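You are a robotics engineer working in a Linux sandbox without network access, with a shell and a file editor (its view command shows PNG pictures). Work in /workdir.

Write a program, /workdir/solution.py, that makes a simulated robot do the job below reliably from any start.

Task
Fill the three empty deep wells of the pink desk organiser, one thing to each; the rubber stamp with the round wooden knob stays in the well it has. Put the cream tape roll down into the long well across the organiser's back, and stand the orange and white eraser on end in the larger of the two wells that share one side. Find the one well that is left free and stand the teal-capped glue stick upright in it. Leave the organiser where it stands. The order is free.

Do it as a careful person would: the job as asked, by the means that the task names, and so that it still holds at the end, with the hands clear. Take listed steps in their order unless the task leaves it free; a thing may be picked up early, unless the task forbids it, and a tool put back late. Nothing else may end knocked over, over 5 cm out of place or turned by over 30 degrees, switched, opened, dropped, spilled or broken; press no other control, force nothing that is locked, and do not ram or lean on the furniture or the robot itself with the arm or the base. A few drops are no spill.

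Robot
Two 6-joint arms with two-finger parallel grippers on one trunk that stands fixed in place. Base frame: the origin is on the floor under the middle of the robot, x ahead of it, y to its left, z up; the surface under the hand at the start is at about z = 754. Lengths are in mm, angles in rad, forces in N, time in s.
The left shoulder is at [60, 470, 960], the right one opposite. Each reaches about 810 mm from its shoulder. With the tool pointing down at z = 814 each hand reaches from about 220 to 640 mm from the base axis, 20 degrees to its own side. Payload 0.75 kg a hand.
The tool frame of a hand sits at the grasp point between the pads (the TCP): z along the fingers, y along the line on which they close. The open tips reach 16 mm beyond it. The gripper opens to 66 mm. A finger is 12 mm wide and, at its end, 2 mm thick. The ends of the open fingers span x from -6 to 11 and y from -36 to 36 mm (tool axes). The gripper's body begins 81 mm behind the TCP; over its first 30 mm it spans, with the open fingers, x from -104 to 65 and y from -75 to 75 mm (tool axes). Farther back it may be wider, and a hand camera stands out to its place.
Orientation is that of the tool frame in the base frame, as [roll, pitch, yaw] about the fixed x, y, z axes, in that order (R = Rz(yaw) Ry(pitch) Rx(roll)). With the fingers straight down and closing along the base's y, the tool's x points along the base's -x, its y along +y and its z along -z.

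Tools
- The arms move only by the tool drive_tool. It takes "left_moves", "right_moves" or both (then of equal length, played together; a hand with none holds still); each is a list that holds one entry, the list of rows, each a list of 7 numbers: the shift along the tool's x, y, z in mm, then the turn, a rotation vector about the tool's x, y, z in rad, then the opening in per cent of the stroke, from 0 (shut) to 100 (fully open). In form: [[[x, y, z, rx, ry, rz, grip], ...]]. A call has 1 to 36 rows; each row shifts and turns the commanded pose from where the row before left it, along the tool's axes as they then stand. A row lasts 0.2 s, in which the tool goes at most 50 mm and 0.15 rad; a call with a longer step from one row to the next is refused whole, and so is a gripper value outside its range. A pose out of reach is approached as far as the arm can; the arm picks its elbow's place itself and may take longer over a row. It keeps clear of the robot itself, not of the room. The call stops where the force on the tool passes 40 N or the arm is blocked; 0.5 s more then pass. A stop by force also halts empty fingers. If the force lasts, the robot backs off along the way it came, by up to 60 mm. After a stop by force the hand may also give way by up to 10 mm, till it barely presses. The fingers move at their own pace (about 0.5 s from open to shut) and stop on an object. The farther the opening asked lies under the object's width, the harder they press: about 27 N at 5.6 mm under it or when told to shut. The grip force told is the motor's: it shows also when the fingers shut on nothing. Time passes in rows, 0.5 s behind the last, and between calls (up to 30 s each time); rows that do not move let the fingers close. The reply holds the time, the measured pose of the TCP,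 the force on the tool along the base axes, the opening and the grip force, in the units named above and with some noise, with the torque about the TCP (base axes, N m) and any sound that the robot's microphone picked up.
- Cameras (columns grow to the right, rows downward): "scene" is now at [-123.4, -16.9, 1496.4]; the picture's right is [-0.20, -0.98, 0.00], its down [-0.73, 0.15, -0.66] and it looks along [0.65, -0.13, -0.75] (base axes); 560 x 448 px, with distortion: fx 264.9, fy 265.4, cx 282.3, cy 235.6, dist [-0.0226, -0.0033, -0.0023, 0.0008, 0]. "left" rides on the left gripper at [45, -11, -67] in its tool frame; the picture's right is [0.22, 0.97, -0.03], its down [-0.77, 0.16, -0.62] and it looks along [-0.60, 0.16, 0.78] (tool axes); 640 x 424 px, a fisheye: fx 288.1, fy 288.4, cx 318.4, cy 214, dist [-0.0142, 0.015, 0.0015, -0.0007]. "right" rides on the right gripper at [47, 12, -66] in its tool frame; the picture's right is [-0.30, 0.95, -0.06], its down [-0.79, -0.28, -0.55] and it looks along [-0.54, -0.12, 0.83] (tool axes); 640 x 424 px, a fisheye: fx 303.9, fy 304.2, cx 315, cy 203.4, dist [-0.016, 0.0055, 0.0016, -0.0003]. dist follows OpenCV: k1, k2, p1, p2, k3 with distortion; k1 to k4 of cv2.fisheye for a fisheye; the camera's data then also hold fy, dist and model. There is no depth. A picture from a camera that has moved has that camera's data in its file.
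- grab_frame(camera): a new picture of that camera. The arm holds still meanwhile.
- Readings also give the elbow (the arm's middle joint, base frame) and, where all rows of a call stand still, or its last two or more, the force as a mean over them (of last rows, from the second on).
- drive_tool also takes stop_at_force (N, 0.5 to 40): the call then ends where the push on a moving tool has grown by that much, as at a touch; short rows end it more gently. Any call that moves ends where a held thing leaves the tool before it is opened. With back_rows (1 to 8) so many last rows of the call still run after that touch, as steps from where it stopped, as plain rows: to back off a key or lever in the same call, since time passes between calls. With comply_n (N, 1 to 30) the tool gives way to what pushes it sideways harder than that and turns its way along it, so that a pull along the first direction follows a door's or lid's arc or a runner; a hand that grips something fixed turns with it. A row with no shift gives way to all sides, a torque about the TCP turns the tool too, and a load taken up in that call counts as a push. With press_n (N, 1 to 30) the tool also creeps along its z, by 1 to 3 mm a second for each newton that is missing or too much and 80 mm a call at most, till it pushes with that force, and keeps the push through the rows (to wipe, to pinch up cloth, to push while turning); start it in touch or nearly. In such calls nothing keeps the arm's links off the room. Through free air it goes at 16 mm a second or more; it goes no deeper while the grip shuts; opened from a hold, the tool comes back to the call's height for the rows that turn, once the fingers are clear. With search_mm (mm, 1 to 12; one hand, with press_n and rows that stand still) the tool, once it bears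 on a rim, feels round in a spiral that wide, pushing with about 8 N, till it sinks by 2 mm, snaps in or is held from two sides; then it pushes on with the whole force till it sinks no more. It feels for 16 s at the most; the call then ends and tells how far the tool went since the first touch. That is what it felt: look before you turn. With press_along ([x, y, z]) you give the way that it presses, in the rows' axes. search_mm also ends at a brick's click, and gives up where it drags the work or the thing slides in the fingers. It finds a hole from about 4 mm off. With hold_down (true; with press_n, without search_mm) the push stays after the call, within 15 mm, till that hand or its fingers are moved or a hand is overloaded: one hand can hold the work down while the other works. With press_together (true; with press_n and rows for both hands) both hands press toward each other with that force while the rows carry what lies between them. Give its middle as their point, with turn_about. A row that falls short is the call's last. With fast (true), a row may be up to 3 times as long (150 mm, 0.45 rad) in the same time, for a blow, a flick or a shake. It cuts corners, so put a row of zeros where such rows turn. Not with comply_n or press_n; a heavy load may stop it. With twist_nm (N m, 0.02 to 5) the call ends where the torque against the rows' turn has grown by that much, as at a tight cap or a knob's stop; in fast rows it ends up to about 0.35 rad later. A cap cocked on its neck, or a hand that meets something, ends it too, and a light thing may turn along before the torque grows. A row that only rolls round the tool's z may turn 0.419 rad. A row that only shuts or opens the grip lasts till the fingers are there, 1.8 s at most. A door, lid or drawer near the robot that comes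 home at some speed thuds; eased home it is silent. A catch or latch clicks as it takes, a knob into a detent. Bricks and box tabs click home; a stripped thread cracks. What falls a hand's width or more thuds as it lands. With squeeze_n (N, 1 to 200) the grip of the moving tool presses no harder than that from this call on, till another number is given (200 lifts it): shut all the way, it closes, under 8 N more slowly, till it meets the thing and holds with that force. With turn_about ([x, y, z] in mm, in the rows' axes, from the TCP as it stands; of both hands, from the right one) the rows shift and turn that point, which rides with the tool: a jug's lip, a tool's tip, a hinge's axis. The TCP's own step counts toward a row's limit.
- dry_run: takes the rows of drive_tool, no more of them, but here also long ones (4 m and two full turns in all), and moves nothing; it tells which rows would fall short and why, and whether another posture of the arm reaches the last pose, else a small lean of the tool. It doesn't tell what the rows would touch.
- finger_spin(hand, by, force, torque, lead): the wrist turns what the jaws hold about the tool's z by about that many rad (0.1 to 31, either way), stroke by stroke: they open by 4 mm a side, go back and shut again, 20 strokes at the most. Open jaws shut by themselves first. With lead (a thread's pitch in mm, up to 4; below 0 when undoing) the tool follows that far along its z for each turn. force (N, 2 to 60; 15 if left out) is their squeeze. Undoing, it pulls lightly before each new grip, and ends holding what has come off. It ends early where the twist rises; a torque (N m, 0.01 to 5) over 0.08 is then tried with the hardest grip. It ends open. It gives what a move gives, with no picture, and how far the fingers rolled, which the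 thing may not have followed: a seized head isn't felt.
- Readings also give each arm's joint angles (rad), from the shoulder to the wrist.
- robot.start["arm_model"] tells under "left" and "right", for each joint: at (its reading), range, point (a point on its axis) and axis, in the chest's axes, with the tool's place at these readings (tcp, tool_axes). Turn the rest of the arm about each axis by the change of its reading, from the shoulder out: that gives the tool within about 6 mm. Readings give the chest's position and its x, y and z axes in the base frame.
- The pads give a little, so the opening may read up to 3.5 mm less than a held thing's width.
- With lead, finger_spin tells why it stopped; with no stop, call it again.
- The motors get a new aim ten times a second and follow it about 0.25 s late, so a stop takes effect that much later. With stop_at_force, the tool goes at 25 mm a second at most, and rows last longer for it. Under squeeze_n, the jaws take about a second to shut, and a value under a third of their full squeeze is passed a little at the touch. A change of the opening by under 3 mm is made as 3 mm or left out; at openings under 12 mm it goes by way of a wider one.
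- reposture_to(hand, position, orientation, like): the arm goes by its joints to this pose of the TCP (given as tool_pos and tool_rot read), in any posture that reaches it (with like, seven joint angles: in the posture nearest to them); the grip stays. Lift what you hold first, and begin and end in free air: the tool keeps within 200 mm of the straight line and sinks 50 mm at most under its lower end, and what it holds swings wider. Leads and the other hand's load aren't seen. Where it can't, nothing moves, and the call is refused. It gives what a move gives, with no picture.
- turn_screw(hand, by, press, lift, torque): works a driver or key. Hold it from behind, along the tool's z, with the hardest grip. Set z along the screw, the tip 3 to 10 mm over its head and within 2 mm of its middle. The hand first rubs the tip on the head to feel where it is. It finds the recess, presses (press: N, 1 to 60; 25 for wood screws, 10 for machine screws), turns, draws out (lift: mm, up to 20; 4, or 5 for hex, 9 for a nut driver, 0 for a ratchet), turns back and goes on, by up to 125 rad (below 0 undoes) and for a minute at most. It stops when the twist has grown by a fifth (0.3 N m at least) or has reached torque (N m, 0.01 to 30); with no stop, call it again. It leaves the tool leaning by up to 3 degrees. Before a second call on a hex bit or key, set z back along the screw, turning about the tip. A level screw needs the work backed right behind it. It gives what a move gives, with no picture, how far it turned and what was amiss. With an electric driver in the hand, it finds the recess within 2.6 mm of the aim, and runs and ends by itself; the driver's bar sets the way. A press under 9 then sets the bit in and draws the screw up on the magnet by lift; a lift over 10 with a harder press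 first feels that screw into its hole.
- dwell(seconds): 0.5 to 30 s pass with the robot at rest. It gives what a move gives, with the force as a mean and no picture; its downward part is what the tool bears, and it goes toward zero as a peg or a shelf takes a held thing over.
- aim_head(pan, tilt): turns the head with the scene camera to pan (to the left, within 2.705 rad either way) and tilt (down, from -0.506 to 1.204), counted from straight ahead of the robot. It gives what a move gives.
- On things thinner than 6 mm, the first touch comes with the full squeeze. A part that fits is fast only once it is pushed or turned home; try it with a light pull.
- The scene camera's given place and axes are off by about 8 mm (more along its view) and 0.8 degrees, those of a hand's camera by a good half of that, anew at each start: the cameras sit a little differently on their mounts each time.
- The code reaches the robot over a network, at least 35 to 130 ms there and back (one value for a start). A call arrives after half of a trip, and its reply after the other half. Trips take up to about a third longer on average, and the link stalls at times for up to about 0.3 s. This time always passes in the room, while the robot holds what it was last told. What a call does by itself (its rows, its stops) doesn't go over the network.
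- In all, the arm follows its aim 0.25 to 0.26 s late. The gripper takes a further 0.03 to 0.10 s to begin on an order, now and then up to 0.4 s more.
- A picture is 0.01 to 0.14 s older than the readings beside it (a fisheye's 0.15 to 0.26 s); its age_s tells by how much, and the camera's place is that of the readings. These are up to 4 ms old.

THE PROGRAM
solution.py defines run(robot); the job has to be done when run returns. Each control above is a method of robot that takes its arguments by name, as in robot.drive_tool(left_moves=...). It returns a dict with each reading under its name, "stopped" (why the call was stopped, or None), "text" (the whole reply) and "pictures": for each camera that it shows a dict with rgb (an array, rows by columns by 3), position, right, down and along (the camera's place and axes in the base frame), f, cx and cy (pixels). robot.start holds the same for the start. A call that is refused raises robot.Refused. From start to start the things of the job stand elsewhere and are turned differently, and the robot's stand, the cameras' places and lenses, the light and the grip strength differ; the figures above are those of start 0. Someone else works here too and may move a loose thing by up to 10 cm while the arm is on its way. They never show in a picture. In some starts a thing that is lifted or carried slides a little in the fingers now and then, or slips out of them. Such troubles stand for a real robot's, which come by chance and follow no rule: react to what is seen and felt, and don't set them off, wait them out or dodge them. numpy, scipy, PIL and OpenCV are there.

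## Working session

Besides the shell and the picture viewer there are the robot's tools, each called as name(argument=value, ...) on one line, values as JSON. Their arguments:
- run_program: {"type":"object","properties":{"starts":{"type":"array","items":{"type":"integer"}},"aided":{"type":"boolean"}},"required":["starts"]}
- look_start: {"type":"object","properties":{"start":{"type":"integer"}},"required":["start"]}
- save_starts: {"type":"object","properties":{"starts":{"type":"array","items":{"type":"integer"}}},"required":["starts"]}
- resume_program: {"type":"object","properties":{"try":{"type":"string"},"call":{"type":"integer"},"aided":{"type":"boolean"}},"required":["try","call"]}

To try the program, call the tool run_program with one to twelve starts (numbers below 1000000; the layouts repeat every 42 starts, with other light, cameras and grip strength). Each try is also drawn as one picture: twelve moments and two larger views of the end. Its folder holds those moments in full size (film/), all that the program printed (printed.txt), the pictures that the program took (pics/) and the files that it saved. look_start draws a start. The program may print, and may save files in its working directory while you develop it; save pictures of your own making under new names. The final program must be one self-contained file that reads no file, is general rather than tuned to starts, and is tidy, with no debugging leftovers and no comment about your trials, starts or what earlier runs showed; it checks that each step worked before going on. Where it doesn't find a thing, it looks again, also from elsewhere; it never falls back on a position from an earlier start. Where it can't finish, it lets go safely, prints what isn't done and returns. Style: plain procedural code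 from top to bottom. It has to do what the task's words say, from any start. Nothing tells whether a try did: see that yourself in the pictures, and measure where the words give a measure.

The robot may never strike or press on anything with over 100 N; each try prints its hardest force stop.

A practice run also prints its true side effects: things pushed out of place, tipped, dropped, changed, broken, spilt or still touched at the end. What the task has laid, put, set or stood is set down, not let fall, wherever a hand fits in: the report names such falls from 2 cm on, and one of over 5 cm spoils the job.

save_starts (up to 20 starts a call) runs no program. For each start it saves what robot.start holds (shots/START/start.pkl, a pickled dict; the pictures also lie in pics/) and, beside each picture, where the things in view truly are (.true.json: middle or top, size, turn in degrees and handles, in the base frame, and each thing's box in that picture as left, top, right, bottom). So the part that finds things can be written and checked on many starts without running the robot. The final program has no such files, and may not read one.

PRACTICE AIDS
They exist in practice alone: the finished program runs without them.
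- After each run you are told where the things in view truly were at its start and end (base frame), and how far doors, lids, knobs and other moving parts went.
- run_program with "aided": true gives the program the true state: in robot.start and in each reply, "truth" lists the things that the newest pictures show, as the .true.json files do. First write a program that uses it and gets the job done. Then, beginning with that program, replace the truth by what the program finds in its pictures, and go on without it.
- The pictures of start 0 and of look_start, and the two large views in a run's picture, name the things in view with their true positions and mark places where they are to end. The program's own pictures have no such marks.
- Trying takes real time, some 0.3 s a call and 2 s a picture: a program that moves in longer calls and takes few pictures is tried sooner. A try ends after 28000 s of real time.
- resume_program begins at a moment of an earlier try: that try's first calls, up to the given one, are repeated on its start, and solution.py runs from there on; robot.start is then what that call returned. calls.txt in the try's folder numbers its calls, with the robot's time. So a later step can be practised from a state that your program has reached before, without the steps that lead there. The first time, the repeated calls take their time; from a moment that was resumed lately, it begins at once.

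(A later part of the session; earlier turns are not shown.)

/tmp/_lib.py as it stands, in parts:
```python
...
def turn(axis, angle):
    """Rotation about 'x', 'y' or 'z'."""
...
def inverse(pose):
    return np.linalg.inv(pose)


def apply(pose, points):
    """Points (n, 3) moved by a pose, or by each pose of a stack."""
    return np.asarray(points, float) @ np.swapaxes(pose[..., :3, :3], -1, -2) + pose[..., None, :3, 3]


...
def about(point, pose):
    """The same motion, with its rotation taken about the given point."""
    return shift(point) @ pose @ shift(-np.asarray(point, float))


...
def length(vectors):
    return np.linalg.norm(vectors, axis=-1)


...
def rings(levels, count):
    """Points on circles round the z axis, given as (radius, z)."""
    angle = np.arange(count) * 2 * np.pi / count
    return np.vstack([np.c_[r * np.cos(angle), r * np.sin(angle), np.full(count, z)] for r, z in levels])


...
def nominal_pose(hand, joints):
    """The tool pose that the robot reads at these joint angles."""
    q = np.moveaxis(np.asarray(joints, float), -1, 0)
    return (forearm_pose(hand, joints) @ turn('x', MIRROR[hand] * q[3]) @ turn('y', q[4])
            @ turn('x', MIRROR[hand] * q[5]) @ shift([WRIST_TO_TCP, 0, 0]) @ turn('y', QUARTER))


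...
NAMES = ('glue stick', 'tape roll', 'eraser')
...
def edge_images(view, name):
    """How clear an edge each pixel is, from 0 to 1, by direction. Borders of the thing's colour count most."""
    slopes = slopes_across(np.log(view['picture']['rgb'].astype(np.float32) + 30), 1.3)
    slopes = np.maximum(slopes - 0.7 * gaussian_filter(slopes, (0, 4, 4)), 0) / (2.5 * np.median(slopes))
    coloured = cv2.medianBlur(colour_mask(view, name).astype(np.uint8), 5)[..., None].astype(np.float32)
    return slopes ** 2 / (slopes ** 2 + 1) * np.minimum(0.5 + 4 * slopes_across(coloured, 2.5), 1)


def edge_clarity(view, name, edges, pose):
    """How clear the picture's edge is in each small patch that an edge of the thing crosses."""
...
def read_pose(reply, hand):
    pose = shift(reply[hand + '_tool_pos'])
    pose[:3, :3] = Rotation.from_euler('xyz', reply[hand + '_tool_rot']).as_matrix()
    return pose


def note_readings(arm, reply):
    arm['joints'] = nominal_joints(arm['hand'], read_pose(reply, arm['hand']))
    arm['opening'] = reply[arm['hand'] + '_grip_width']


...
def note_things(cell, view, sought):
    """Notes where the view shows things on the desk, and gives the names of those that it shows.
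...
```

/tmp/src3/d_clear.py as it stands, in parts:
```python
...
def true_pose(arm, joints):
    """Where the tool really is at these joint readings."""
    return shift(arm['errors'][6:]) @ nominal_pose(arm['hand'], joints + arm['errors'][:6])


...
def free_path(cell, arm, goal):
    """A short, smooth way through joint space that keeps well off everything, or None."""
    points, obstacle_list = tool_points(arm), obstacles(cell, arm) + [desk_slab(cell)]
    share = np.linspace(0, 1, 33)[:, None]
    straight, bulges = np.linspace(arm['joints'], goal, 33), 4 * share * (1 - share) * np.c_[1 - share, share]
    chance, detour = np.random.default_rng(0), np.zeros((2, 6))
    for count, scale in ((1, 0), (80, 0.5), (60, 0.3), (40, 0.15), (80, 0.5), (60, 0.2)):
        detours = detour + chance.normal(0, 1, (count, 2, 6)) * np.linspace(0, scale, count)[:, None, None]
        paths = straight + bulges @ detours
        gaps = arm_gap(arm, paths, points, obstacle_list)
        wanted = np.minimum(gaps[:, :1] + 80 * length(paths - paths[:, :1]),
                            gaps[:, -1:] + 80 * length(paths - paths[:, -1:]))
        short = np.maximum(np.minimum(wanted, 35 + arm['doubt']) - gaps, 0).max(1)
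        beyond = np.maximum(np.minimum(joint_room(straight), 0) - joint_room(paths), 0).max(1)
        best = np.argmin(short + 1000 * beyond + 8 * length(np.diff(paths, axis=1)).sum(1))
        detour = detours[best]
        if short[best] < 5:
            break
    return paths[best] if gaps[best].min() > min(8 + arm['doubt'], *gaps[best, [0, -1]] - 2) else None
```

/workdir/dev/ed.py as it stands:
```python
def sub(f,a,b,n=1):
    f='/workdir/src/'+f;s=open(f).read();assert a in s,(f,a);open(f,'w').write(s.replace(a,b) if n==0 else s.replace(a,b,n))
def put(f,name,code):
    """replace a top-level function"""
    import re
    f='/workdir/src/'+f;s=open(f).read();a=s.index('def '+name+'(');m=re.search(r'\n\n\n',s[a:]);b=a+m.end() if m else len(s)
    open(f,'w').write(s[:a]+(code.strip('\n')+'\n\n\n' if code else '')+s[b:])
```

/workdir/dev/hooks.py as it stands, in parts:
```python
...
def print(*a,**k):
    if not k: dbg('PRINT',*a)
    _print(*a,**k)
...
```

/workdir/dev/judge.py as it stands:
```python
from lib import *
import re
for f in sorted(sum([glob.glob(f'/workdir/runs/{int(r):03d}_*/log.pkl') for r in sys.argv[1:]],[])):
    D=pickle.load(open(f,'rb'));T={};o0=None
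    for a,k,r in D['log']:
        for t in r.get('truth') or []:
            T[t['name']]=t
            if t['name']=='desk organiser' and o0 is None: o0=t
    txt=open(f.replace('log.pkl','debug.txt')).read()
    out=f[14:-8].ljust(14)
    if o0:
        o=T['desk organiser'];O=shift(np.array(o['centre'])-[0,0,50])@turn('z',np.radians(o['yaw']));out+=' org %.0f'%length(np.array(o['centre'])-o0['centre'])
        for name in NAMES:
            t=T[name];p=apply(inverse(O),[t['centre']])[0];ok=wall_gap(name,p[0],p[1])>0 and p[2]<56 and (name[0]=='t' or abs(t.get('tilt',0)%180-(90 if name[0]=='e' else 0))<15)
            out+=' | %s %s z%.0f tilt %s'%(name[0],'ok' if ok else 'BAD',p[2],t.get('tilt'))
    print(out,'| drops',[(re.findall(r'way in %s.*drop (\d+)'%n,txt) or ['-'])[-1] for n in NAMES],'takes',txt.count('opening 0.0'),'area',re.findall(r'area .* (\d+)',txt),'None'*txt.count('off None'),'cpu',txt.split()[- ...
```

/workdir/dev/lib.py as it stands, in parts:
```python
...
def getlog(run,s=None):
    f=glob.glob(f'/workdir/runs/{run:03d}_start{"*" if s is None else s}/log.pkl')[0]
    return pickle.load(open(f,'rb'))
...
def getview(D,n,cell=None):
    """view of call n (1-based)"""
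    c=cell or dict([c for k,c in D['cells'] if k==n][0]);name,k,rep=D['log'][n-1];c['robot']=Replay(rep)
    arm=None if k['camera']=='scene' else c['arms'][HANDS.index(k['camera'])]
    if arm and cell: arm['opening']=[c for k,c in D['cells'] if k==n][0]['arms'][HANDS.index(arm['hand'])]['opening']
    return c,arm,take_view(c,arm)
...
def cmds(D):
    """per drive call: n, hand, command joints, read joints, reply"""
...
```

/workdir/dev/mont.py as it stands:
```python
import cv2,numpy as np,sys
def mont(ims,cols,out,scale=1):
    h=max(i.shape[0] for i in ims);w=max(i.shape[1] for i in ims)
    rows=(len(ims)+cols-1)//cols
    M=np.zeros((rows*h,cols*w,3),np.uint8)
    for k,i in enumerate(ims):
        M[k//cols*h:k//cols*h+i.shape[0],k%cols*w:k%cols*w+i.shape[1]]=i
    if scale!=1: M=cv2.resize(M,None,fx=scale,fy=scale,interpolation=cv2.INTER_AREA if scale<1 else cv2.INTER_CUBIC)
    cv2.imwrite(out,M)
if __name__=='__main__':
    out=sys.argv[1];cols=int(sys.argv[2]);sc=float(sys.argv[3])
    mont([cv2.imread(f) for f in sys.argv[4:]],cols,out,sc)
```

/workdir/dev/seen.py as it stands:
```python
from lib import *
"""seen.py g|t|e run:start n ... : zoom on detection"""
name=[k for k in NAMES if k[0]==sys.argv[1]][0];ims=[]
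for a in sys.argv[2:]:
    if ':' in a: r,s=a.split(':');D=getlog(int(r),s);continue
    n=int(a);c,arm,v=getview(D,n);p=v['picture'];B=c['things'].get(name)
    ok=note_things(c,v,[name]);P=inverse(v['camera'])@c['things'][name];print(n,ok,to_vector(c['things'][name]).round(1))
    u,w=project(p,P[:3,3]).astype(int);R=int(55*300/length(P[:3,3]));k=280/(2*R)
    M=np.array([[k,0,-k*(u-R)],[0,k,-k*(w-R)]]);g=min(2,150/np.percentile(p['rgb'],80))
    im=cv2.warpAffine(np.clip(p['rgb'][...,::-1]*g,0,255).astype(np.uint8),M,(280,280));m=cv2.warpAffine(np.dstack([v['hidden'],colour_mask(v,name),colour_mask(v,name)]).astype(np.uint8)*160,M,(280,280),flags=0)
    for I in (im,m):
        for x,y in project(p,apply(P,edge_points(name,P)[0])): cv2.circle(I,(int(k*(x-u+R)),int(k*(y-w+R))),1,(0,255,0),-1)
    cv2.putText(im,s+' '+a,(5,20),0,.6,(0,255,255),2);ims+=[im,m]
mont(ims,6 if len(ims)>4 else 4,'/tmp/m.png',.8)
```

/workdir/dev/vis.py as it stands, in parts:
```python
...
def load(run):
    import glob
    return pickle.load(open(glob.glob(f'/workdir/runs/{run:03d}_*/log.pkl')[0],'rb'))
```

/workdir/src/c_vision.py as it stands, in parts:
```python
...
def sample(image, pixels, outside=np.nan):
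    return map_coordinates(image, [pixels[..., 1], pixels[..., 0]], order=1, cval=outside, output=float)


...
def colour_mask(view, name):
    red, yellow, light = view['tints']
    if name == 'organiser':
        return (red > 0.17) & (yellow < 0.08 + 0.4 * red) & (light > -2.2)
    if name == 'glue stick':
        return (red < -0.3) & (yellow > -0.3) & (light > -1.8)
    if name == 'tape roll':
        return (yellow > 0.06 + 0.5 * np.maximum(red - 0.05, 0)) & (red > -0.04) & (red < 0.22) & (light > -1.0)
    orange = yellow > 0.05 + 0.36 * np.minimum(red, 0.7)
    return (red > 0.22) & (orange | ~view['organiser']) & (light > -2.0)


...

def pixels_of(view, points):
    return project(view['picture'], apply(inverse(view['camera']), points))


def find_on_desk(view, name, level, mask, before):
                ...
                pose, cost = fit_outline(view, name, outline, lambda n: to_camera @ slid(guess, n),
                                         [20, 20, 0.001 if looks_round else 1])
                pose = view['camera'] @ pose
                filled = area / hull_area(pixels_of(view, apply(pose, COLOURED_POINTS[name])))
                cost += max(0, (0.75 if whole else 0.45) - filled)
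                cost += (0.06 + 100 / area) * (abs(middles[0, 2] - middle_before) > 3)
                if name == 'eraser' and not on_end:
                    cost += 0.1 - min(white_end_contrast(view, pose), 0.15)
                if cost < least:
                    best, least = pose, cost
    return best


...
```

run_program(starts=[7,9,10,11,13,14,15,16,17,19], aided=true)

```text
start 7: the program ran to its end; ended at 405 s after 169 calls; force stops 0; side effects: none; picture: runs/014_start7/film.png
truly, at the start (base frame, mm): tape roll middle [462.0, 17.0, 754.0], turned 113.0 degrees; glue stick middle [364.0, 172.0, 794.0], turned -162.0 degrees; pink organiser small well top [514.0, 131.0, 750.0], turned -66.0 degrees; eraser middle [349.0, -139.0, 751.0], turned 128.0 degrees; upper drawer of the pink organiser middle [561.0, 72.0, 802.0], slid to 0.0 (shut 0.0, open 72.0); rubber stamp middle [601.0, 10.0, 789.0], turned 24.0 degrees; lower drawer of the pink organiser middle [561.0, 72.0, 762.0], slid to 0.0 (shut 0.0, open 72.0); desk organiser middle [591.0, 85.0, 796.0], turned -66.0 degrees
truly, at the end (base frame, mm): tape roll middle [626.0, 128.0, 775.0], turned 129.0 degrees; pink organiser long well top [634.0, 105.0, 750.0], turned -66.0 degrees; glue stick middle [514.0, 130.0, 798.0], turned 172.0 degrees; pink organiser small well top [512.0, 131.0, 750.0], turned -66.0 degrees; eraser middle [555.0, 154.0, 781.0], turned -169.0 degrees
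truly, parts that move: upper drawer of the pink organiser slides from 0 (shut) to 72 (open) mm: 0 at the start, 0 to 0 on the way, 0 at the end; lower drawer of the pink organiser slides from 0 (shut) to 72 (open) mm: 0 at the start, 0 to 0 on the way, 0 at the end

start 9: the program ran to its end; ended at 435 s after 189 calls; force stops 0; side effects: none; picture: runs/014_start9/film.png
truly, at the start (base frame, mm): tape roll middle [507.0, 26.0, 760.0], turned -54.0 degrees; glue stick middle [526.0, 195.0, 801.0], turned 1.0 degrees; pink organiser small well top [593.0, 192.0, 756.0], turned -62.0 degrees; eraser middle [557.0, -225.0, 758.0], turned -113.0 degrees; upper drawer of the pink organiser middle [644.0, 136.0, 808.0], slid to 0.0 (shut 0.0, open 72.0); lower drawer of the pink organiser middle [644.0, 136.0, 769.0], slid to 0.0 (shut 0.0, open 72.0); desk organiser middle [673.0, 151.0, 802.0], turned -62.0 degrees
truly, at the end (base frame, mm): tape roll middle [691.0, 203.0, 781.0], turned 100.0 degrees; glue stick middle [592.0, 191.0, 805.0], turned -17.0 degrees; pink organiser small well top [592.0, 193.0, 756.0], turned -62.0 degrees; eraser middle [631.0, 203.0, 787.0], turned -152.0 degrees; pink organiser square well top [635.0, 215.0, 756.0], turned -62.0 degrees
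truly, parts that move: upper drawer of the pink organiser slides from 0 (shut) to 72 (open) mm: 0 at the start, 0 to 0 on the way, 0 at the end; lower drawer of the pink organiser slides from 0 (shut) to 72 (open) mm: 0 at the start, 0 to 0 on the way, 0 at the end
Setback: the eraser has moved.

start 10: the program ran to its end; ended at 702 s after 292 calls; force stops 0; side effects: none; picture: runs/014_start10/film.png
truly, at the start (base frame, mm): tape roll middle [335.0, -92.0, 754.0], turned -3.0 degrees; glue stick middle [274.0, -20.0, 794.0], turned -97.0 degrees; pink organiser small well top [494.0, 30.0, 750.0], turned -83.0 degrees; eraser middle [349.0, -314.0, 751.0], turned 38.0 degrees; upper drawer of the pink organiser middle [522.0, -41.0, 802.0], slid to 0.0 (shut 0.0, open 72.0); lower drawer of the pink organiser middle [522.0, -41.0, 762.0], slid to 0.0 (shut 0.0, open 72.0); rubber stamp middle [543.0, -112.0, 789.0], turned 7.0 degrees; desk organiser middle [556.0, -37.0, 796.0], turned -83.0 degrees
truly, at the end (base frame, mm): tape roll middle [611.0, -77.0, 775.0], turned -86.0 degrees; pink organiser long well top [602.0, -30.0, 750.0], turned -83.0 degrees; glue stick middle [487.0, 30.0, 798.0], turned -37.0 degrees; pink organiser small well top [494.0, 30.0, 750.0], turned -83.0 degrees; eraser middle [545.0, 31.0, 781.0], turned -175.0 degrees; pink organiser square well top [541.0, 36.0, 750.0], turned -83.0 degrees
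truly, parts that move: upper drawer of the pink organiser slides from 0 (shut) to 72 (open) mm: 0 at the start, 0 to 0 on the way, 0 at the end; lower drawer of the pink organiser slides from 0 (shut) to 72 (open) mm: 0 at the start, 0 to 0 on the way, 0 at the end
Setback: the glue stick slipped out of the fingers.
Setback: the glue stick slipped out of the fingers.
Setback: the glue stick has moved.
Setback: the glue stick has moved.
Setback: the glue stick has moved.

start 11: the program ran to its end; ended at 421 s after 176 calls; force stops 0; side effects: none; picture: runs/014_start11/film.png
truly, at the start (base frame, mm): tape roll middle [313.0, -34.0, 751.0], turned 14.0 degrees; glue stick middle [387.0, 32.0, 792.0], turned -87.0 degrees; pink organiser small well top [466.0, 80.0, 747.0], turned -74.0 degrees; eraser middle [414.0, -67.0, 749.0], turned -20.0 degrees; upper drawer of the pink organiser middle [504.0, 14.0, 800.0], slid to 0.0 (shut 0.0, open 72.0); rubber stamp middle [535.0, -53.0, 786.0], turned 16.0 degrees; lower drawer of the pink organiser middle [504.0, 14.0, 760.0], slid to 0.0 (shut 0.0, open 72.0); desk organiser middle [536.0, 23.0, 793.0], turned -74.0 degrees
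truly, at the end (base frame, mm): tape roll middle [575.0, 41.0, 773.0], turned -99.0 degrees; pink organiser long well top [581.0, 38.0, 747.0], turned -75.0 degrees; glue stick middle [464.0, 82.0, 796.0], turned -78.0 degrees; pink organiser small well top [465.0, 83.0, 747.0], turned -75.0 degrees; eraser middle [511.0, 97.0, 778.0], turned 6.0 degrees
truly, parts that move: upper drawer of the pink organiser slides from 0 (shut) to 72 (open) mm: 0 at the start, 0 to 0 on the way, 0 at the end; lower drawer of the pink organiser slides from 0 (shut) to 72 (open) mm: 0 at the start, 0 to 0 on the way, 0 at the end
Setback: the tape roll has moved.
Setback: the tape roll slid in the fingers.

start 13: the program ran to its end; ended at 389 s after 162 calls; force stops 0; side effects: none; picture: runs/014_start13/film.png
truly, at the start (base frame, mm): tape roll middle [422.0, -14.0, 753.0], turned 16.0 degrees; glue stick middle [307.0, 112.0, 794.0], turned -101.0 degrees; pink organiser small well top [488.0, 65.0, 749.0], turned -84.0 degrees; eraser middle [397.0, -161.0, 751.0], turned -10.0 degrees; upper drawer of the pink organiser middle [515.0, -5.0, 802.0], slid to 0.0 (shut 0.0, open 72.0); rubber stamp middle [534.0, -77.0, 788.0], turned 6.0 degrees; lower drawer of the pink organiser middle [515.0, -5.0, 762.0], slid to 0.0 (shut 0.0, open 72.0); desk organiser middle [548.0, -2.0, 795.0], turned -84.0 degrees
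truly, at the end (base frame, mm): tape roll middle [590.0, 43.0, 774.0], turned -56.0 degrees; pink organiser long well top [595.0, 5.0, 749.0], turned -83.0 degrees; glue stick middle [488.0, 65.0, 798.0], turned -109.0 degrees; pink organiser small well top [486.0, 66.0, 749.0], turned -83.0 degrees; eraser middle [534.0, 69.0, 780.0], turned -6.0 degrees
truly, parts that move: upper drawer of the pink organiser slides from 0 (shut) to 72 (open) mm: 0 at the start, 0 to 0 on the way, 0 at the end; lower drawer of the pink organiser slides from 0 (shut) to 72 (open) mm: 0 at the start, 0 to 0 on the way, 0 at the end

start 14: the program ran to its end; ended at 300 s after 140 calls; force stops 0; side effects: none; picture: runs/014_start14/film.png
truly, at the start (base frame, mm): tape roll middle [430.0, 211.0, 766.0], turned 142.0 degrees; glue stick middle [346.0, 265.0, 806.0], turned -28.0 degrees; pink organiser small well top [425.0, 404.0, 762.0], turned -59.0 degrees; eraser middle [479.0, -24.0, 764.0], turned 95.0 degrees; upper drawer of the pink organiser middle [480.0, 351.0, 814.0], slid to 0.0 (shut 0.0, open 72.0); desk organiser middle [508.0, 368.0, 808.0], turned -59.0 degrees; lower drawer of the pink organiser middle [480.0, 351.0, 775.0], slid to 0.0 (shut 0.0, open 72.0); rubber stamp middle [527.0, 294.0, 801.0], turned 31.0 degrees
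truly, at the end (base frame, mm): tape roll middle [545.0, 415.0, 787.0], turned -60.0 degrees; pink organiser long well top [550.0, 393.0, 762.0], turned -59.0 degrees; glue stick middle [428.0, 402.0, 810.0], turned 122.0 degrees; pink organiser small well top [426.0, 404.0, 762.0], turned -59.0 degrees; eraser middle [466.0, 433.0, 793.0], turned -161.0 degrees; upper drawer of the pink organiser middle [480.0, 351.0, 814.0], slid to 0.0 (shut 0.0, open 72.0); desk organiser middle [509.0, 368.0, 808.0], turned -59.0 degrees; lower drawer of the pink organiser middle [480.0, 351.0, 775.0], slid to 0.0 (shut 0.0, open 72.0); rubber stamp middle [527.0, 294.0, 801.0], turned 31.0 degrees
truly, parts that move: upper drawer of the pink organiser slides from 0 (shut) to 72 (open) mm: 0 at the start, 0 to 0 on the way, 0 at the end; lower drawer of the pink organiser slides from 0 (shut) to 72 (open) mm: 0 at the start, 0 to 0 on the way, 0 at the end

start 15: the program ran to its end; ended at 401 s after 171 calls; force stops 0; side effects: none; picture: runs/014_start15/film.png
truly, at the start (base frame, mm): tape roll middle [307.0, -15.0, 759.0], turned -173.0 degrees; glue stick middle [385.0, 238.0, 799.0], turned -137.0 degrees; pink organiser small well top [484.0, 31.0, 755.0], turned -85.0 degrees; eraser middle [382.0, -214.0, 757.0], turned 72.0 degrees; upper drawer of the pink organiser middle [509.0, -40.0, 807.0], slid to 0.0 (shut 0.0, open 72.0); rubber stamp middle [527.0, -112.0, 794.0], turned 5.0 degrees; lower drawer of the pink organiser middle [509.0, -40.0, 768.0], slid to 0.0 (shut 0.0, open 72.0); desk organiser middle [542.0, -37.0, 801.0], turned -85.0 degrees; printed sheet middle [612.0, -296.0, 752.0], its own corners [[468.0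, -185.0, 751.0], [459.0, -395.0, 753.0], [756.0, -406.0, 760.0], [764.0, -197.0, 751.0]], 100% lying open
truly, at the end (base frame, mm): tape roll middle [586.0, 20.0, 780.0], turned 116.0 degrees; pink organiser long well top [588.0, -33.0, 755.0], turned -84.0 degrees; glue stick middle [479.0, 30.0, 803.0], turned -172.0 degrees; pink organiser small well top [481.0, 30.0, 755.0], turned -84.0 degrees; eraser middle [531.0, 33.0, 786.0], turned -10.0 degrees
truly, parts that move: upper drawer of the pink organiser slides from 0 (shut) to 72 (open) mm: 0 at the start, 0 to 0 on the way, 0 at the end; lower drawer of the pink organiser slides from 0 (shut) to 72 (open) mm: 0 at the start, 0 to 0 on the way, 0 at the end
Setback: the tape roll slid in the fingers.

start 16: the program ran to its end; ended at 381 s after 158 calls; force stops 0; side effects: none; picture: runs/014_start16/film.png
truly, at the start (base frame, mm): tape roll middle [260.0, 60.0, 758.0], turned -35.0 degrees; glue stick middle [440.0, 198.0, 799.0], turned 150.0 degrees; pink organiser small well top [485.0, 143.0, 754.0], turned -91.0 degrees; eraser middle [378.0, -191.0, 756.0], turned -173.0 degrees; upper drawer of the pink organiser middle [503.0, 70.0, 807.0], slid to 0.0 (shut 0.0, open 72.0); desk organiser middle [537.0, 69.0, 800.0], turned -91.0 degrees; lower drawer of the pink organiser middle [503.0, 70.0, 767.0], slid to 0.0 (shut 0.0, open 72.0); rubber stamp middle [514.0, -4.0, 793.0], turned -1.0 degrees
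truly, at the end (base frame, mm): tape roll middle [585.0, 107.0, 778.0], turned -101.0 degrees; pink organiser long well top [585.0, 71.0, 754.0], turned -91.0 degrees; glue stick middle [484.0, 143.0, 803.0], turned 159.0 degrees; pink organiser small well top [486.0, 146.0, 754.0], turned -91.0 degrees; eraser middle [531.0, 146.0, 785.0], turned -13.0 degrees
truly, parts that move: upper drawer of the pink organiser slides from 0 (shut) to 72 (open) mm: 0 at the start, 0 to 0 on the way, 0 at the end; lower drawer of the pink organiser slides from 0 (shut) to 72 (open) mm: 0 at the start, 0 to 0 on the way, 0 at the end
Setback: the tape roll has moved.

start 17: the program ran to its end; ended at 407 s after 173 calls; force stops 0; side effects: none; picture: runs/014_start17/film.png
truly, at the start (base frame, mm): tape roll middle [233.0, 14.0, 752.0], turned 2.0 degrees; pink organiser long well top [462.0, 125.0, 748.0], turned -66.0 degrees; glue stick middle [319.0, 260.0, 793.0], turned 53.0 degrees; pink organiser small well top [340.0, 152.0, 748.0], turned -66.0 degrees; eraser middle [257.0, -80.0, 750.0], turned 64.0 degrees; upper drawer of the pink organiser middle [387.0, 92.0, 800.0], slid to 0.0 (shut 0.0, open 72.0); rubber stamp middle [427.0, 30.0, 787.0], turned 24.0 degrees; desk organiser middle [418.0, 106.0, 794.0], turned -66.0 degrees; lower drawer of the pink organiser middle [387.0, 92.0, 761.0], slid to 0.0 (shut 0.0, open 72.0); printed sheet middle [624.0, -175.0, 745.0], its own corners [[461.0, -94.0, 744.0], [494.0, -302.0, 746.0], [787.0, -254.0, 753.0], [755.0, -48.0, 744.0]], 100% lying open
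truly, at the end (base frame, mm): tape roll middle [476.0, 101.0, 774.0], turned -42.0 degrees; glue stick middle [339.0, 156.0, 797.0], turned 77.0 degrees; pink organiser small well top [340.0, 153.0, 748.0], turned -66.0 degrees; eraser middle [383.0, 172.0, 779.0], turned -163.0 degrees
truly, parts that move: upper drawer of the pink organiser slides from 0 (shut) to 72 (open) mm: 0 at the start, 0 to 0 on the way, 0 at the end; lower drawer of the pink organiser slides from 0 (shut) to 72 (open) mm: 0 at the start, 0 to 0 on the way, 0 at the end

start 19: the program ran to its end; ended at 421 s after 179 calls; force stops 0; side effects: none; picture: runs/014_start19/film.png
truly, at the start (base frame, mm): tape roll middle [215.0, -32.0, 753.0], turned 178.0 degrees; glue stick middle [292.0, 68.0, 794.0], turned 76.0 degrees; pink organiser small well top [452.0, 21.0, 749.0], turned -97.0 degrees; eraser middle [260.0, -213.0, 751.0], turned 145.0 degrees; upper drawer of the pink organiser middle [461.0, -54.0, 802.0], slid to 0.0 (shut 0.0, open 72.0); desk organiser middle [494.0, -58.0, 795.0], turned -97.0 degrees; lower drawer of the pink organiser middle [461.0, -54.0, 762.0], slid to 0.0 (shut 0.0, open 72.0); rubber stamp middle [463.0, -128.0, 788.0], turned -7.0 degrees
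truly, at the end (base frame, mm): tape roll middle [540.0, -80.0, 774.0], turned 115.0 degrees; pink organiser long well top [543.0, -65.0, 749.0], turned -97.0 degrees; glue stick middle [453.0, 20.0, 798.0], turned 31.0 degrees; pink organiser small well top [452.0, 21.0, 749.0], turned -97.0 degrees; eraser middle [500.0, 16.0, 780.0], turned -15.0 degrees
truly, parts that move: upper drawer of the pink organiser slides from 0 (shut) to 72 (open) mm: 0 at the start, 0 to 0 on the way, 0 at the end; lower drawer of the pink organiser slides from 0 (shut) to 72 (open) mm: 0 at the start, 0 to 0 on the way, 0 at the end
Setback: the glue stick slid in the fingers.
Setback: the tape roll slid in the fingers.
```

```bash
cd /workdir/dev && export OMP_NUM_THREADS=1; python3 judge.py 14 | tr -d "'"; grep -E "seen glue|PRINT|plan take g|track desk|way in g|opening 0" ../runs/014_start10/debug.txt | cut -c1-140 | head -42; grep -h -B1 "has moved" ../runs/014_start{9,11,16}/debug.txt ../runs/013_start4/debug.txt| cut -c1-100
```

```text
014_start10    org 1 | g ok z52 tilt 0 | t ok z29 tilt 90 | e ok z35 tilt 90 | drops [21, 43, 27] takes 7 area [0, 0, 0, 0, 0, 0, 457, 386, 159] None cpu 51.3
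014_start11    org 3 | g ok z53 tilt 0 | t ok z30 tilt 90 | e ok z35 tilt 90 | drops [7, 29, 17] takes 5 area [490, 409, 154]  cpu 49.4
014_start13    org 1 | g ok z53 tilt 0 | t ok z29 tilt 90 | e ok z35 tilt 90 | drops [7, 42, 17] takes 5 area [469, 368, 142]  cpu 37.3
014_start14    org 1 | g ok z52 tilt 0 | t ok z29 tilt 90 | e ok z35 tilt 90 | drops [14, 20, 13] takes 5 area [459, 315, 163]  cpu 28.9
014_start15    org 1 | g ok z52 tilt 0 | t ok z29 tilt 90 | e ok z35 tilt 90 | drops [10, 44, 25] takes 5 area [490, 488, 150]  cpu 37.9
014_start16    org 3 | g ok z53 tilt 0 | t ok z28 tilt 46 | e ok z35 tilt 90 | drops [12, 45, 20] takes 4 area [508, 649, 162]  cpu 38.1
014_start17    org 0 | g ok z53 tilt 0 | t ok z30 tilt 120 | e ok z35 tilt 90 | drops [4, 19, 9] takes 5 area [496, 634, 174]  cpu 38.0
014_start19    org 1 | g ok z53 tilt 0 | t ok z29 tilt 90 | e ok z35 tilt 90 | drops [0, 25, 24] takes 5 area [447, 353, 133]  cpu 47.5
014_start7     org 1 | g ok z52 tilt 0 | t ok z29 tilt 90 | e ok z35 tilt 90 | drops [8, 38, 14] takes 5 area [465, 365, 155]  cpu 30.9
014_start9     org 1 | g ok z53 tilt 0 | t ok z29 tilt 90 | e BAD z35 tilt 113 | drops [10, 43, 19] takes 5 area [455, 494, 209]  cpu 31.5
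[8] seen glue stick [290.4 -28.9 802.5] up [0. 0. 1.] yaw 0 vs truth [-1.8  3.2  0.5] 0.3s
[29] seen glue stick [283.1  -8.9 792.1] up [0. 0. 1.] yaw 0 vs truth [-5.7  4.   0.5] 0.4s
[31] seen glue stick [288.  -16.8 792.1] up [ 0. -0.  1.] yaw -0 vs truth [-0.7 -3.9  0.5] 0.0s
[31] plan take glue stick left lean -35 1.3s
[35] track desk [ 0.6  1.1  0.1 -0.1] 0.69 sum 44
[38] track desk [ 0.1 -0.1 -0.8 -0.2] 0.62 sum 55
[39] opening 0.0 -> 23.2 33.1 []
[41] way in glue stick cost 1 lean -36 drop 0 at [-73.4 -52.6  53. ]
[42] PRINT Setback: the glue stick slipped out of the fingers.
[51] seen glue stick [400.9 -86.5 792.1] up [0. 0. 1.] yaw 0 vs truth [-71.3 -18.1  36.5] 0.0s
[68] seen glue stick [463.1 -75.2 755.5] up [ 0.  1. -0.] yaw -12 vs truth [-0.1 -2.8  0.3] 0.5s
[68] plan take glue stick right lean 40 0.3s
[70] seen glue stick [462.7 -76.5 755.5] up [-0.  1.  0.] yaw -12 vs truth [-0.5 -4.1  0.3] 0.3s
[70] plan take glue stick right lean 40 0.3s
[74] track desk [ 1.6  4.3  0.2 -0.5] 0.72 sum 51
[79] track desk [-0.4 -1.4  0.4  0.8] 0.66 sum 58
[80] opening 0.0 -> 23.5 32.6 []
[82] way in glue stick cost 28 lean -50 drop 22 at [-73.5 -52.6  74.9]
[83] PRINT Setback: the glue stick slipped out of the fingers.
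[93] seen glue stick [369.4 -98.1 791.7] up [0. 0. 1.] yaw 0 vs truth [-51.7 -19.3  36.5] 0.0s
[95] seen glue stick [ 423.  -138.9  755.5] up [-0.  1.  0.] yaw -180 vs truth [  1.9 -60.    0.3] 0.1s
[95] plan take glue stick left lean -37 0.3s
[98] seen glue stick [422.7 -80.9 755.5] up [-0.  1.  0.] yaw -1 vs truth [ 1.6 -2.1  0.3] 0.1s
[98] plan take glue stick right lean 40 0.3s
[101] seen glue stick [ 422.8 -139.1  755.5] up [0. 1. 0.] yaw 180 vs truth [  1.7 -60.2   0.3] 0.0s
[101] plan take glue stick left lean -33 0.4s
[107] track desk [ 0.1  0.5  0.5 -0.5] 0.47 sum 19
[111] track desk [-0.4 -2.1  0.5  0.4] 0.33 sum 5
[111] PRINT Setback: the glue stick has moved.
[117] seen glue stick [ 422.3 -138.9  755.5] up [-0.  1.  0.] yaw 180 vs truth [  1.2 -60.    0.3] 0.6s
[117] plan take glue stick left lean -37 0.4s
[120] seen glue stick [423.3 -79.  755.5] up [0. 1. 0.] yaw -2 vs truth [ 2.2 -0.1  0.3] 0.1s
[120] plan take glue stick right lean 40 0.3s
[123] seen glue stick [ 422.6 -140.2  755.5] up [-0.  1.  0.] yaw -179 vs truth [  1.5 -61.4   0.3] 0.0s
[123] plan take glue stick left lean -37 0.4s
[128] track desk [ 0.2  1.1 -0.3 -0.6] 0.45 sum 17
[132] track desk [-0.6 -1.7 -0.2  0.5] 0.29 sum -2
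[132] PRINT Setback: the glue stick has moved.
[137] seen glue stick [ 423.5 -139.1  755.5] up [-0.  1.  0.] yaw -179 vs truth [  2.5 -60.2   0.3] 0.8s
[137] plan take glue stick left lean -37 0.3s
[140] seen glue stick [422.9 -82.8 755.5] up [0. 1. 0.] yaw 1 vs truth [ 1.8 -4.   0.3] 0.5s
[140] plan take glue stick right lean 40 0.4s
[132] track desk [ -3.   -2.8 -18.   -0.1] 0.08 sum -18
[132] PRINT Setback: the eraser has moved.
--
[54] track desk [-0.1  0.1 -0.  -0. ] 0.02 sum -52
[54] PRINT Setback: the tape roll has moved.
--
[55] track desk [-9.4  0.5 -1.8 -0.2] 0.06 sum -41
[55] PRINT Setback: the tape roll has moved.
--
[56] track desk [-5.   2.9  0.2  0.1] 0.06 sum -39
[56] PRINT Setback: the tape roll has moved.
```

View /workdir/runs/014_start10/film.png

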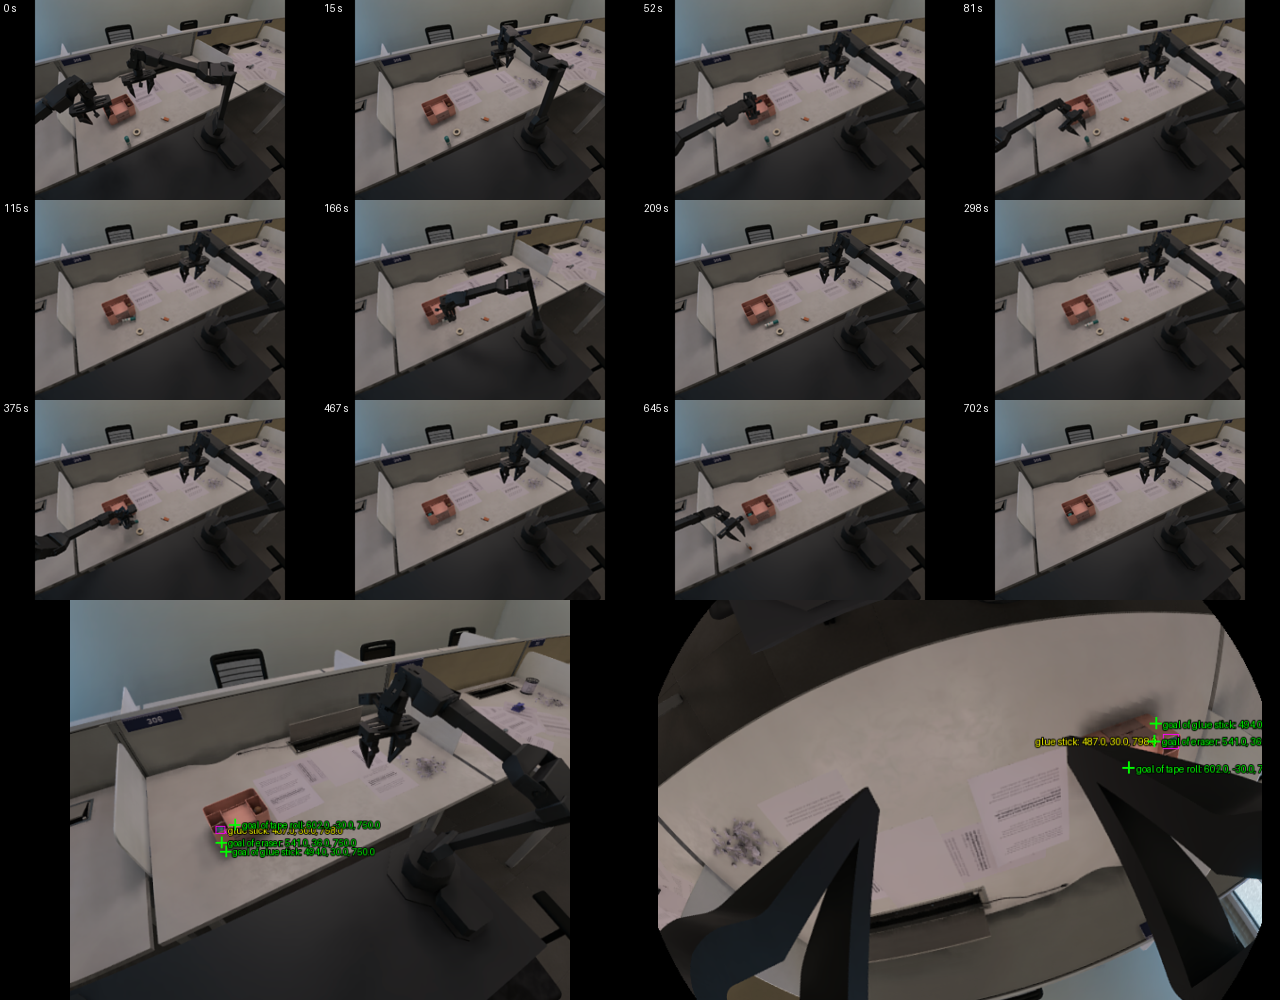

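```bash
cd /workdir/dev && export OMP_NUM_THREADS=1; cat > /tmp/t.py <<'E'
from lib import *
for r,s,ns in ((12,71,[123]),(13,2,None),(14,10,[42,83])):
    D=getlog(r,s);prev={}
    for n,h,Q,q,rep in cmds(D):
        if rep[h+'_grip_width']<3 and prev.get(h,9)>3 : 
            print(r,s,n,len(Q),rep['stopped'],[l for l in rep['text'].split('\n') if 'sound' in l or 'heard' in l or 'thud' in l]);print(nominal_pose(h,Q[::4])[:,:3,3].round().T)
        prev[h]=rep[h+'_grip_width']
D=getlog(14,9);last=None
for n,(a,k,r) in enumerate(D['log'],1):
    for t in r.get('truth') or []:
        if t['name']=='eraser' and n>170 and (t['centre'],t['tilt'])!=last: last=(t['centre'],t['tilt']);print(n,a,last,t['yaw'],r['left_tool_pos'],r['left_grip_width'])
D=getlog(14,10);name='glue stick'
for n in (51,68,70,93,95,98,101,107,117,120,123,137,140):
    c,arm,v=getview(D,n);note_things(c,v,[name]);P=c['things'][name];E=edge_images(v,name);E=np.array([cv2.dilate(e,np.ones((3,3))) for e in E])
    print(n,P[:3,3].round(),[edge_clarity(v,name,E,inverse(v['camera'])@Q).mean().round(2) for Q in (P,P@about([0,0,30.25],turn('y',np.pi)))])
E
python3 - < /tmp/t.py | sed 's/np.float64//g'; python3 seen.py g 14:10 51 95 101 117 137 140;  grep -E "^\[1(7[4-9]|8[0-6])" ../runs/014_start9/debug.txt | cut -c1-150
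```

```text
12 71 123 20 stopped in row 7 (left hand): the held thing left the tool; the commanded pose is now the measured one []
[[ 369.  385.  416.  448.  479.]
 [-147. -151. -139. -117.  -88.]
 [ 821.  882.  952.  996. 1022.]]
13 2 135 10 stopped in row 6 (right hand): the held thing left the tool; the commanded pose is now the measured one []
[[ 402.  402.  402.]
 [-213. -213. -214.]
 [ 755.  783.  801.]]
14 10 42 21 stopped in row 11 (left hand): the held thing left the tool; the commanded pose is now the measured one ['heard: thud, thud']
[[ 284.  308.  345.  377.  406.  432.]
 [ -14.  -31.  -41.  -43.  -39.  -32.]
 [ 892.  944. 1001. 1041. 1070. 1089.]]
14 10 83 20 stopped in row 8 (right hand): the held thing left the tool; the commanded pose is now the measured one []
[[ 442.  408.  371.  364.  379.]
 [-110.  -99.  -87.  -79.  -75.]
 [ 809.  828.  866.  916.  967.]]
51 ['glue stick'] [400.9 -86.5 792.1   0.   -0.    0. ]
95 ['glue stick', 'tape roll'] [ 423.  -138.9  755.5    0.    -2.2   -2.2]
101 ['glue stick'] [ 422.8 -139.1  755.5    0.     2.2    2.2]
117 ['glue stick', 'eraser'] [ 422.3 -138.9  755.5    0.     2.2    2.2]
137 ['glue stick', 'eraser'] [ 423.5 -139.1  755.5    0.    -2.2   -2.2]
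140 ['glue stick', 'eraser'] [422.9 -82.8 755.5   1.6   0.    0. ]
[174] track tight [-0.6  0.  -0.1  0.   0.  -0.1] 0.82 sum 42
[174] track wide [-1.  -0.  -0.4  0.   0.5  0. ] 0.83 sum 43
[174] spot cost 45 [366.6 122.8 779.6] lean -30
[174] way in eraser cost 28 lean -30 drop 19 at [-69.1  -5.   53.9]
[177] track tight [-0.5 -0.  -0.2  0.2  0.2 -0.1] 0.76 sum 37
[177] track wide [-0.5 -0.  -1.   0.   0.2 -0.1] 0.77 sum 38
[177] organiser off 0.1
[179] glide left calls 2 err [-0.2  0.3 -1.8] [-3.5  0.3  5.7] F [-11.9, 3.6, 0.8] z 175.2 push 1.4
[180] glide left calls 1 err [-0.2 -0.9  0.3] [6.2 7.8 2.4] F [-6.5, 0.8, 3.2] z 154.2 push 0.9
[181] track tight [-0.3 -0.  -0.4 -0.1 -0.1  0. ] 0.69 sum 31
[181] track wide [-0.5  0.  -1.1  0.   0.5  0. ] 0.69 sum 34
[181] organiser off 0.2
[182] glide left calls 1 err [1.  0.8 1. ] [-3.5 -6.4 -2.9] F [0.9, 0.2, 4.8] z 105.1 push 1.7
[183] glide left calls 1 err [ 0.  -0.7  0.4] [-1.6 -5.4  0.9] F [5.1, -0.8, 6.5] z 93.1 push 1.0
[184] opening 15.1 -> 15.4 0.1 []
[185] glide left calls 1 err [-1.6  1.8 -4.9] [ 8.8 10.1 -5.3] F [-1.3, 0.0, -8.3] z 182.2 push 5.7
[186] opening 66.0 -> 66.0 0.0 []Traceback (most recent call last):
  File "<stdin>", line 11, in <module>
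KeyError: 'left_tool_pos'
```

View /tmp/m.png

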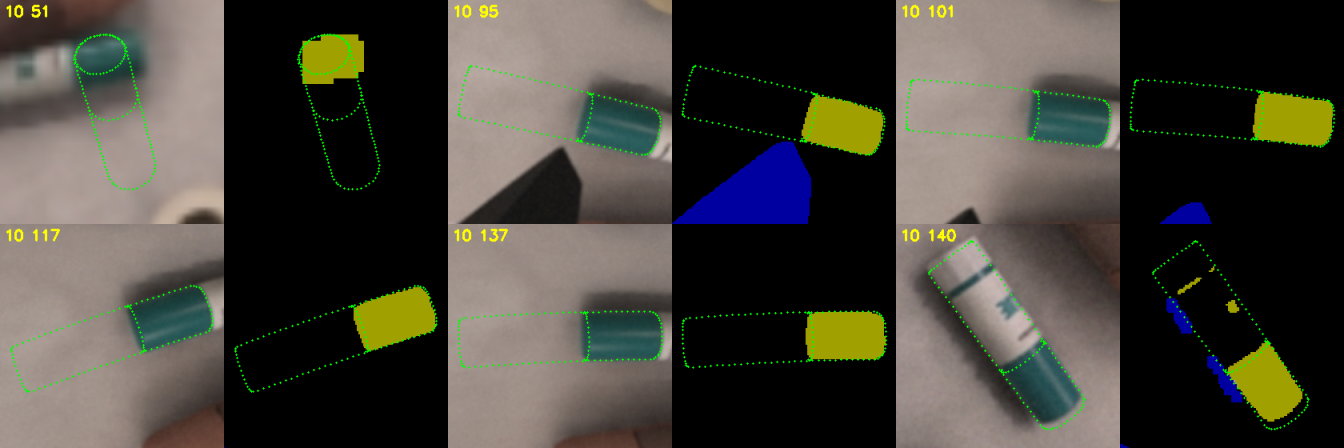

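```bash
cd /workdir/dev && export OMP_NUM_THREADS=1; cat > /tmp/e.py <<'E'
from ed import *
sub('c_vision.py','def pixels_of(view, points):','''def label_contrast(view, pose):
    """How patchy the picture is where the glue stick's printed body would be, if it has this pose."""
    points = apply(pose, rings([(8, z) for z in np.linspace(-46, 0, 24)], 6)).reshape(24, 6, 3)
    light = sample(np.where(view['robot'], np.nan, view['tints'][2]), pixels_of(view, points))
    return np.nan_to_num(np.minimum(np.abs(light[3:-3] - (light[:-6] + light[6:]) / 2), 0.2), nan=0.03).mean()


def pixels_of(view, points):''')
sub('c_vision.py','''                if cost < least:
''','''                if name == 'glue stick':
                    cost += 3 * max(0.05 - label_contrast(view, pose), 0)
                if cost < least:
''')
sub('d_clear.py','''        best = np.argmin(short + 1000 * beyond + 8 * length(np.diff(paths, axis=1)).sum(1))
        detour = detours[best]
        if short[best] < 5:
            break
''','''        far = 8 * length(np.diff(paths, axis=1)) + 0.06 * length(np.diff(true_pose(arm, paths)[..., :3, 3], axis=1))
        best = np.argmin(short + 1000 * beyond + far.sum(1))
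        detour = detours[best]
        if short[best] < 5 and scale < (0.1 if arm['holds'] else 1):
            break
''')
sub('d_clear.py','((1, 0), (80, 0.5), (60, 0.3), (40, 0.15), (80, 0.5), (60, 0.2))','((1, 0), (80, 0.5), (60, 0.25), (60, 0.15), (60, 0.08), (80, 0.5), (60, 0.15))')
E
python3 - < /tmp/e.py;  cat > /tmp/t.py <<'E'
from lib import *
for r,s,n0,h in ((14,9,176,'left'),(13,69,153,'right')):
  D=getlog(r,s);last=None
  for n,(a,k,r) in enumerate(D['log'],1):
    for t in r.get('truth') or []:
        if t['name']=='eraser' and n>n0 and (t['centre'],t['tilt'])!=last: last=(t['centre'],t['tilt']);print(n,a,last,t['yaw'],r.get(h+'_tool_pos'),r.get(h+'_grip_width'))
D=getlog(14,10);name='glue stick'
for n in (8,31,35,51,68,70,93,95,98,101,107,117,120,123,137,140):
    c,arm,v=getview(D,n);note_things(c,v,[name]);P=c['things'][name]
    print(n,P[:3,3].round(),[label_contrast(v,Q).round(3) for Q in (P,P@about([0,0,30.25],turn('y',np.pi)))])
E
python3 - < /tmp/t.py 2>&1 | sed 's/np.float64//g'
```

```text
177 grab_frame ([636.0, 212.0, 913.0], 90) 86.0 None None
178 drive_tool ([637.0, 211.0, 892.0], 91) 177.0 [634.1, 212.7, 927.5] 10.4
179 drive_tool ([636.0, 212.0, 887.0], 90) -161.0 [634.2, 213.0, 922.5] 10.4
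180 drive_tool ([636.0, 211.0, 868.0], 90) -44.0 [634.0, 211.8, 903.6] 10.4
182 drive_tool ([638.0, 212.0, 819.0], 90) 151.0 [634.9, 213.1, 855.3] 10.4
183 drive_tool ([637.0, 210.0, 807.0], 90) 150.0 [633.8, 211.5, 842.7] 10.4
184 drive_tool ([631.0, 203.0, 787.0], 113) -153.0 [632.9, 210.8, 840.5] 15.4
154 grab_frame ([610.0, -35.0, 905.0], 94) -120.0 None None
155 drive_tool ([608.0, -34.0, 879.0], 94) -121.0 [604.0, -43.3, 912.5] 21.0
156 drive_tool ([610.0, -36.0, 857.0], 93) -126.0 [604.9, -45.2, 890.2] 21.0
158 drive_tool ([610.0, -37.0, 827.0], 93) -124.0 [605.5, -45.6, 860.3] 21.0
159 drive_tool ([607.0, -36.0, 825.0], 93) -112.0 [602.4, -44.5, 859.1] 21.0
160 drive_tool ([608.0, -34.0, 830.0], 93) -113.0 [603.9, -43.4, 863.3] 21.0
161 drive_tool ([609.0, -35.0, 818.0], 94) -120.0 [604.9, -44.3, 852.1] 21.0
162 drive_tool ([608.0, -43.0, 777.0], 111) -109.0 [604.6, -45.8, 848.9] 25.8
163 drive_tool ([608.0, -44.0, 777.0], 111) -109.0 [605.5, -44.9, 909.4] 25.8
Traceback (most recent call last):
  File "<stdin>", line 9, in <module>
  File "/tmp/_lib.py", line 1057, in note_things
    around, seen = shows_near(view, apply(cell['organiser'], [[0, -120, 40]])[0], 480), []
                                          ~~~~^^^^^^^^^^^^^
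KeyError: 'organiser'
```

```bash
cd /workdir/dev && export OMP_NUM_THREADS=1; cat > rel.py <<'E'
from lib import *
name=[k for k in NAMES if k[0]==sys.argv[1]][0]
for f in sorted(sum([glob.glob(f'/workdir/runs/{int(r):03d}_*/log.pkl') for r in sys.argv[2:]],[])):
    D=pickle.load(open(f,'rb'));last=None;pr={}
    for n,(a,k,r) in enumerate(D['log'],1):
        t=([t for t in r.get('truth') or [] if t['name']==name] or [None])[0]
        if a=='drive_tool':
            h='left' if 'left_moves' in k else 'right'
            if h in pr and pr[h][h+'_grasp_force']>10 and r[h+'_grasp_force']<5 and last and t and last['centre']!=t['centre'] and r[h+'_tool_pos'][2]>825 and last['centre'][2]-t['centre'][2]>3:
                T=read_pose(r,h);y=T[:3,1];d=np.array(t['centre'])-last['centre']
                print(f[14:-8],n,'w %.0f'%pr[h][h+'_grip_width'],'lean %.0f'%np.degrees(np.arccos(-T[2,2])),'drop',-d[2],'along y %.0f across %.0f'%(d[:2]@y[:2],d[0]*y[1]-d[1]*y[0]),'tilt',last['tilt'],t['tilt'],'tool moved',(np.array(r[h+'_tool_pos'])-pr[h][h+'_tool_pos']).round(1))
            pr[h]=r
        last=t or last
E
python3 rel.py e 11 12 13 14; sed -i 's/(8,31,35/(31,35/; 2,6d' /tmp/t.py; python3 - < /tmp/t.py 2>&1 | sed 's/np.float64//g'
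```

```text
012_start42 207 w 10 lean 27 drop 27.0 along y 7 across -2 tilt 91 109 tool moved [ 0.6  0.2 -0.7]
012_start54 207 w 10 lean 36 drop 31.0 along y -9 across 9 tilt 90 90 tool moved [0.  0.  0.1]
012_start60 143 w 21 lean 32 drop 26.0 along y 2 across 12 tilt 85 107 tool moved [ 0.   0.  -0.1]
012_start65 171 w 10 lean 42 drop 37.0 along y -2 across 1 tilt 90 92 tool moved [-0.2 -0.2 -1.2]
012_start71 186 w 21 lean 48 drop 54.0 along y -13 across 4 tilt 95 111 tool moved [-0.1 -0.1 -1.1]
013_start2 203 w 10 lean 29 drop 19.0 along y 0 across -5 tilt 90 90 tool moved [-0.8  0.5 -3. ]
013_start22 142 w 10 lean 9 drop 4.0 along y 0 across 1 tilt 90 90 tool moved [-0.3 -0.3 -1.3]
013_start24 159 w 10 lean 3 drop 10.0 along y 1 across 7 tilt 90 90 tool moved [-0.4 -0.6 -1.2]
013_start4 167 w 11 lean 1 drop 7.0 along y 1 across 0 tilt 90 90 tool moved [ 1.  -0.7 -0.7]
013_start5 165 w 11 lean 17 drop 11.0 along y -0 across 2 tilt 90 90 tool moved [-0.2 -0.4  0. ]
013_start69 162 w 21 lean 49 drop 41.0 along y -4 across -7 tilt 94 111 tool moved [-0.3 -1.5 -3.2]
014_start10 287 w 10 lean 35 drop 30.0 along y -1 across -0 tilt 90 90 tool moved [-0.9  0.1 -1.8]
014_start11 171 w 10 lean 17 drop 13.0 along y 0 across -1 tilt 91 90 tool moved [-0.5  0.2 -0.3]
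014_start13 157 w 10 lean 26 drop 17.0 along y 0 across 0 tilt 90 90 tool moved [-0.1 -0.1 -0.5]
014_start14 135 w 11 lean 9 drop 14.0 along y 1 across -3 tilt 90 90 tool moved [ 0.1  0.2 -0.3]
014_start15 165 w 10 lean 37 drop 23.0 along y 3 across -5 tilt 91 90 tool moved [ 0.3  0.4 -0.2]
014_start16 153 w 10 lean 16 drop 20.0 along y 0 across 0 tilt 90 90 tool moved [ 0.4 -0.3 -0.4]
014_start19 174 w 10 lean 30 drop 27.0 along y 2 across 2 tilt 90 90 tool moved [ 0.  -0.2 -0.7]
014_start7 164 w 10 lean 16 drop 10.0 along y 0 across -1 tilt 90 90 tool moved [ 0.3 -0.5 -0.8]
014_start9 184 w 10 lean 29 drop 20.0 along y -8 across 4 tilt 90 113 tool moved [-0.9 -0.7 -2.2]
31 [288. -17. 792.] [(0.088), (0.039)]
35 [289. -15. 792.] [(0.046), (0.093)]
51 [401. -87. 792.] [(0.03), (0.03)]
68 [463. -75. 756.] [(0.119), (0.008)]
70 [463. -77. 756.] [(0.125), (0.008)]
93 [369. -98. 792.] [(0.03), (0.03)]
95 [423. -79. 756.] [(0.095), (0.008)]
98 [423. -81. 756.] [(0.108), (0.008)]
101 [423. -79. 756.] [(0.094), (0.008)]
107 [ 423. -139.  756.] [(0.032), (0.098)]
117 [423. -79. 756.] [(0.095), (0.009)]
120 [423. -79. 756.] [(0.109), (0.008)]
123 [422. -80. 756.] [(0.1), (0.008)]
137 [423. -79. 756.] [(0.061), (0.01)]
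140 [423. -83. 756.] [(0.103), (0.01)]
```

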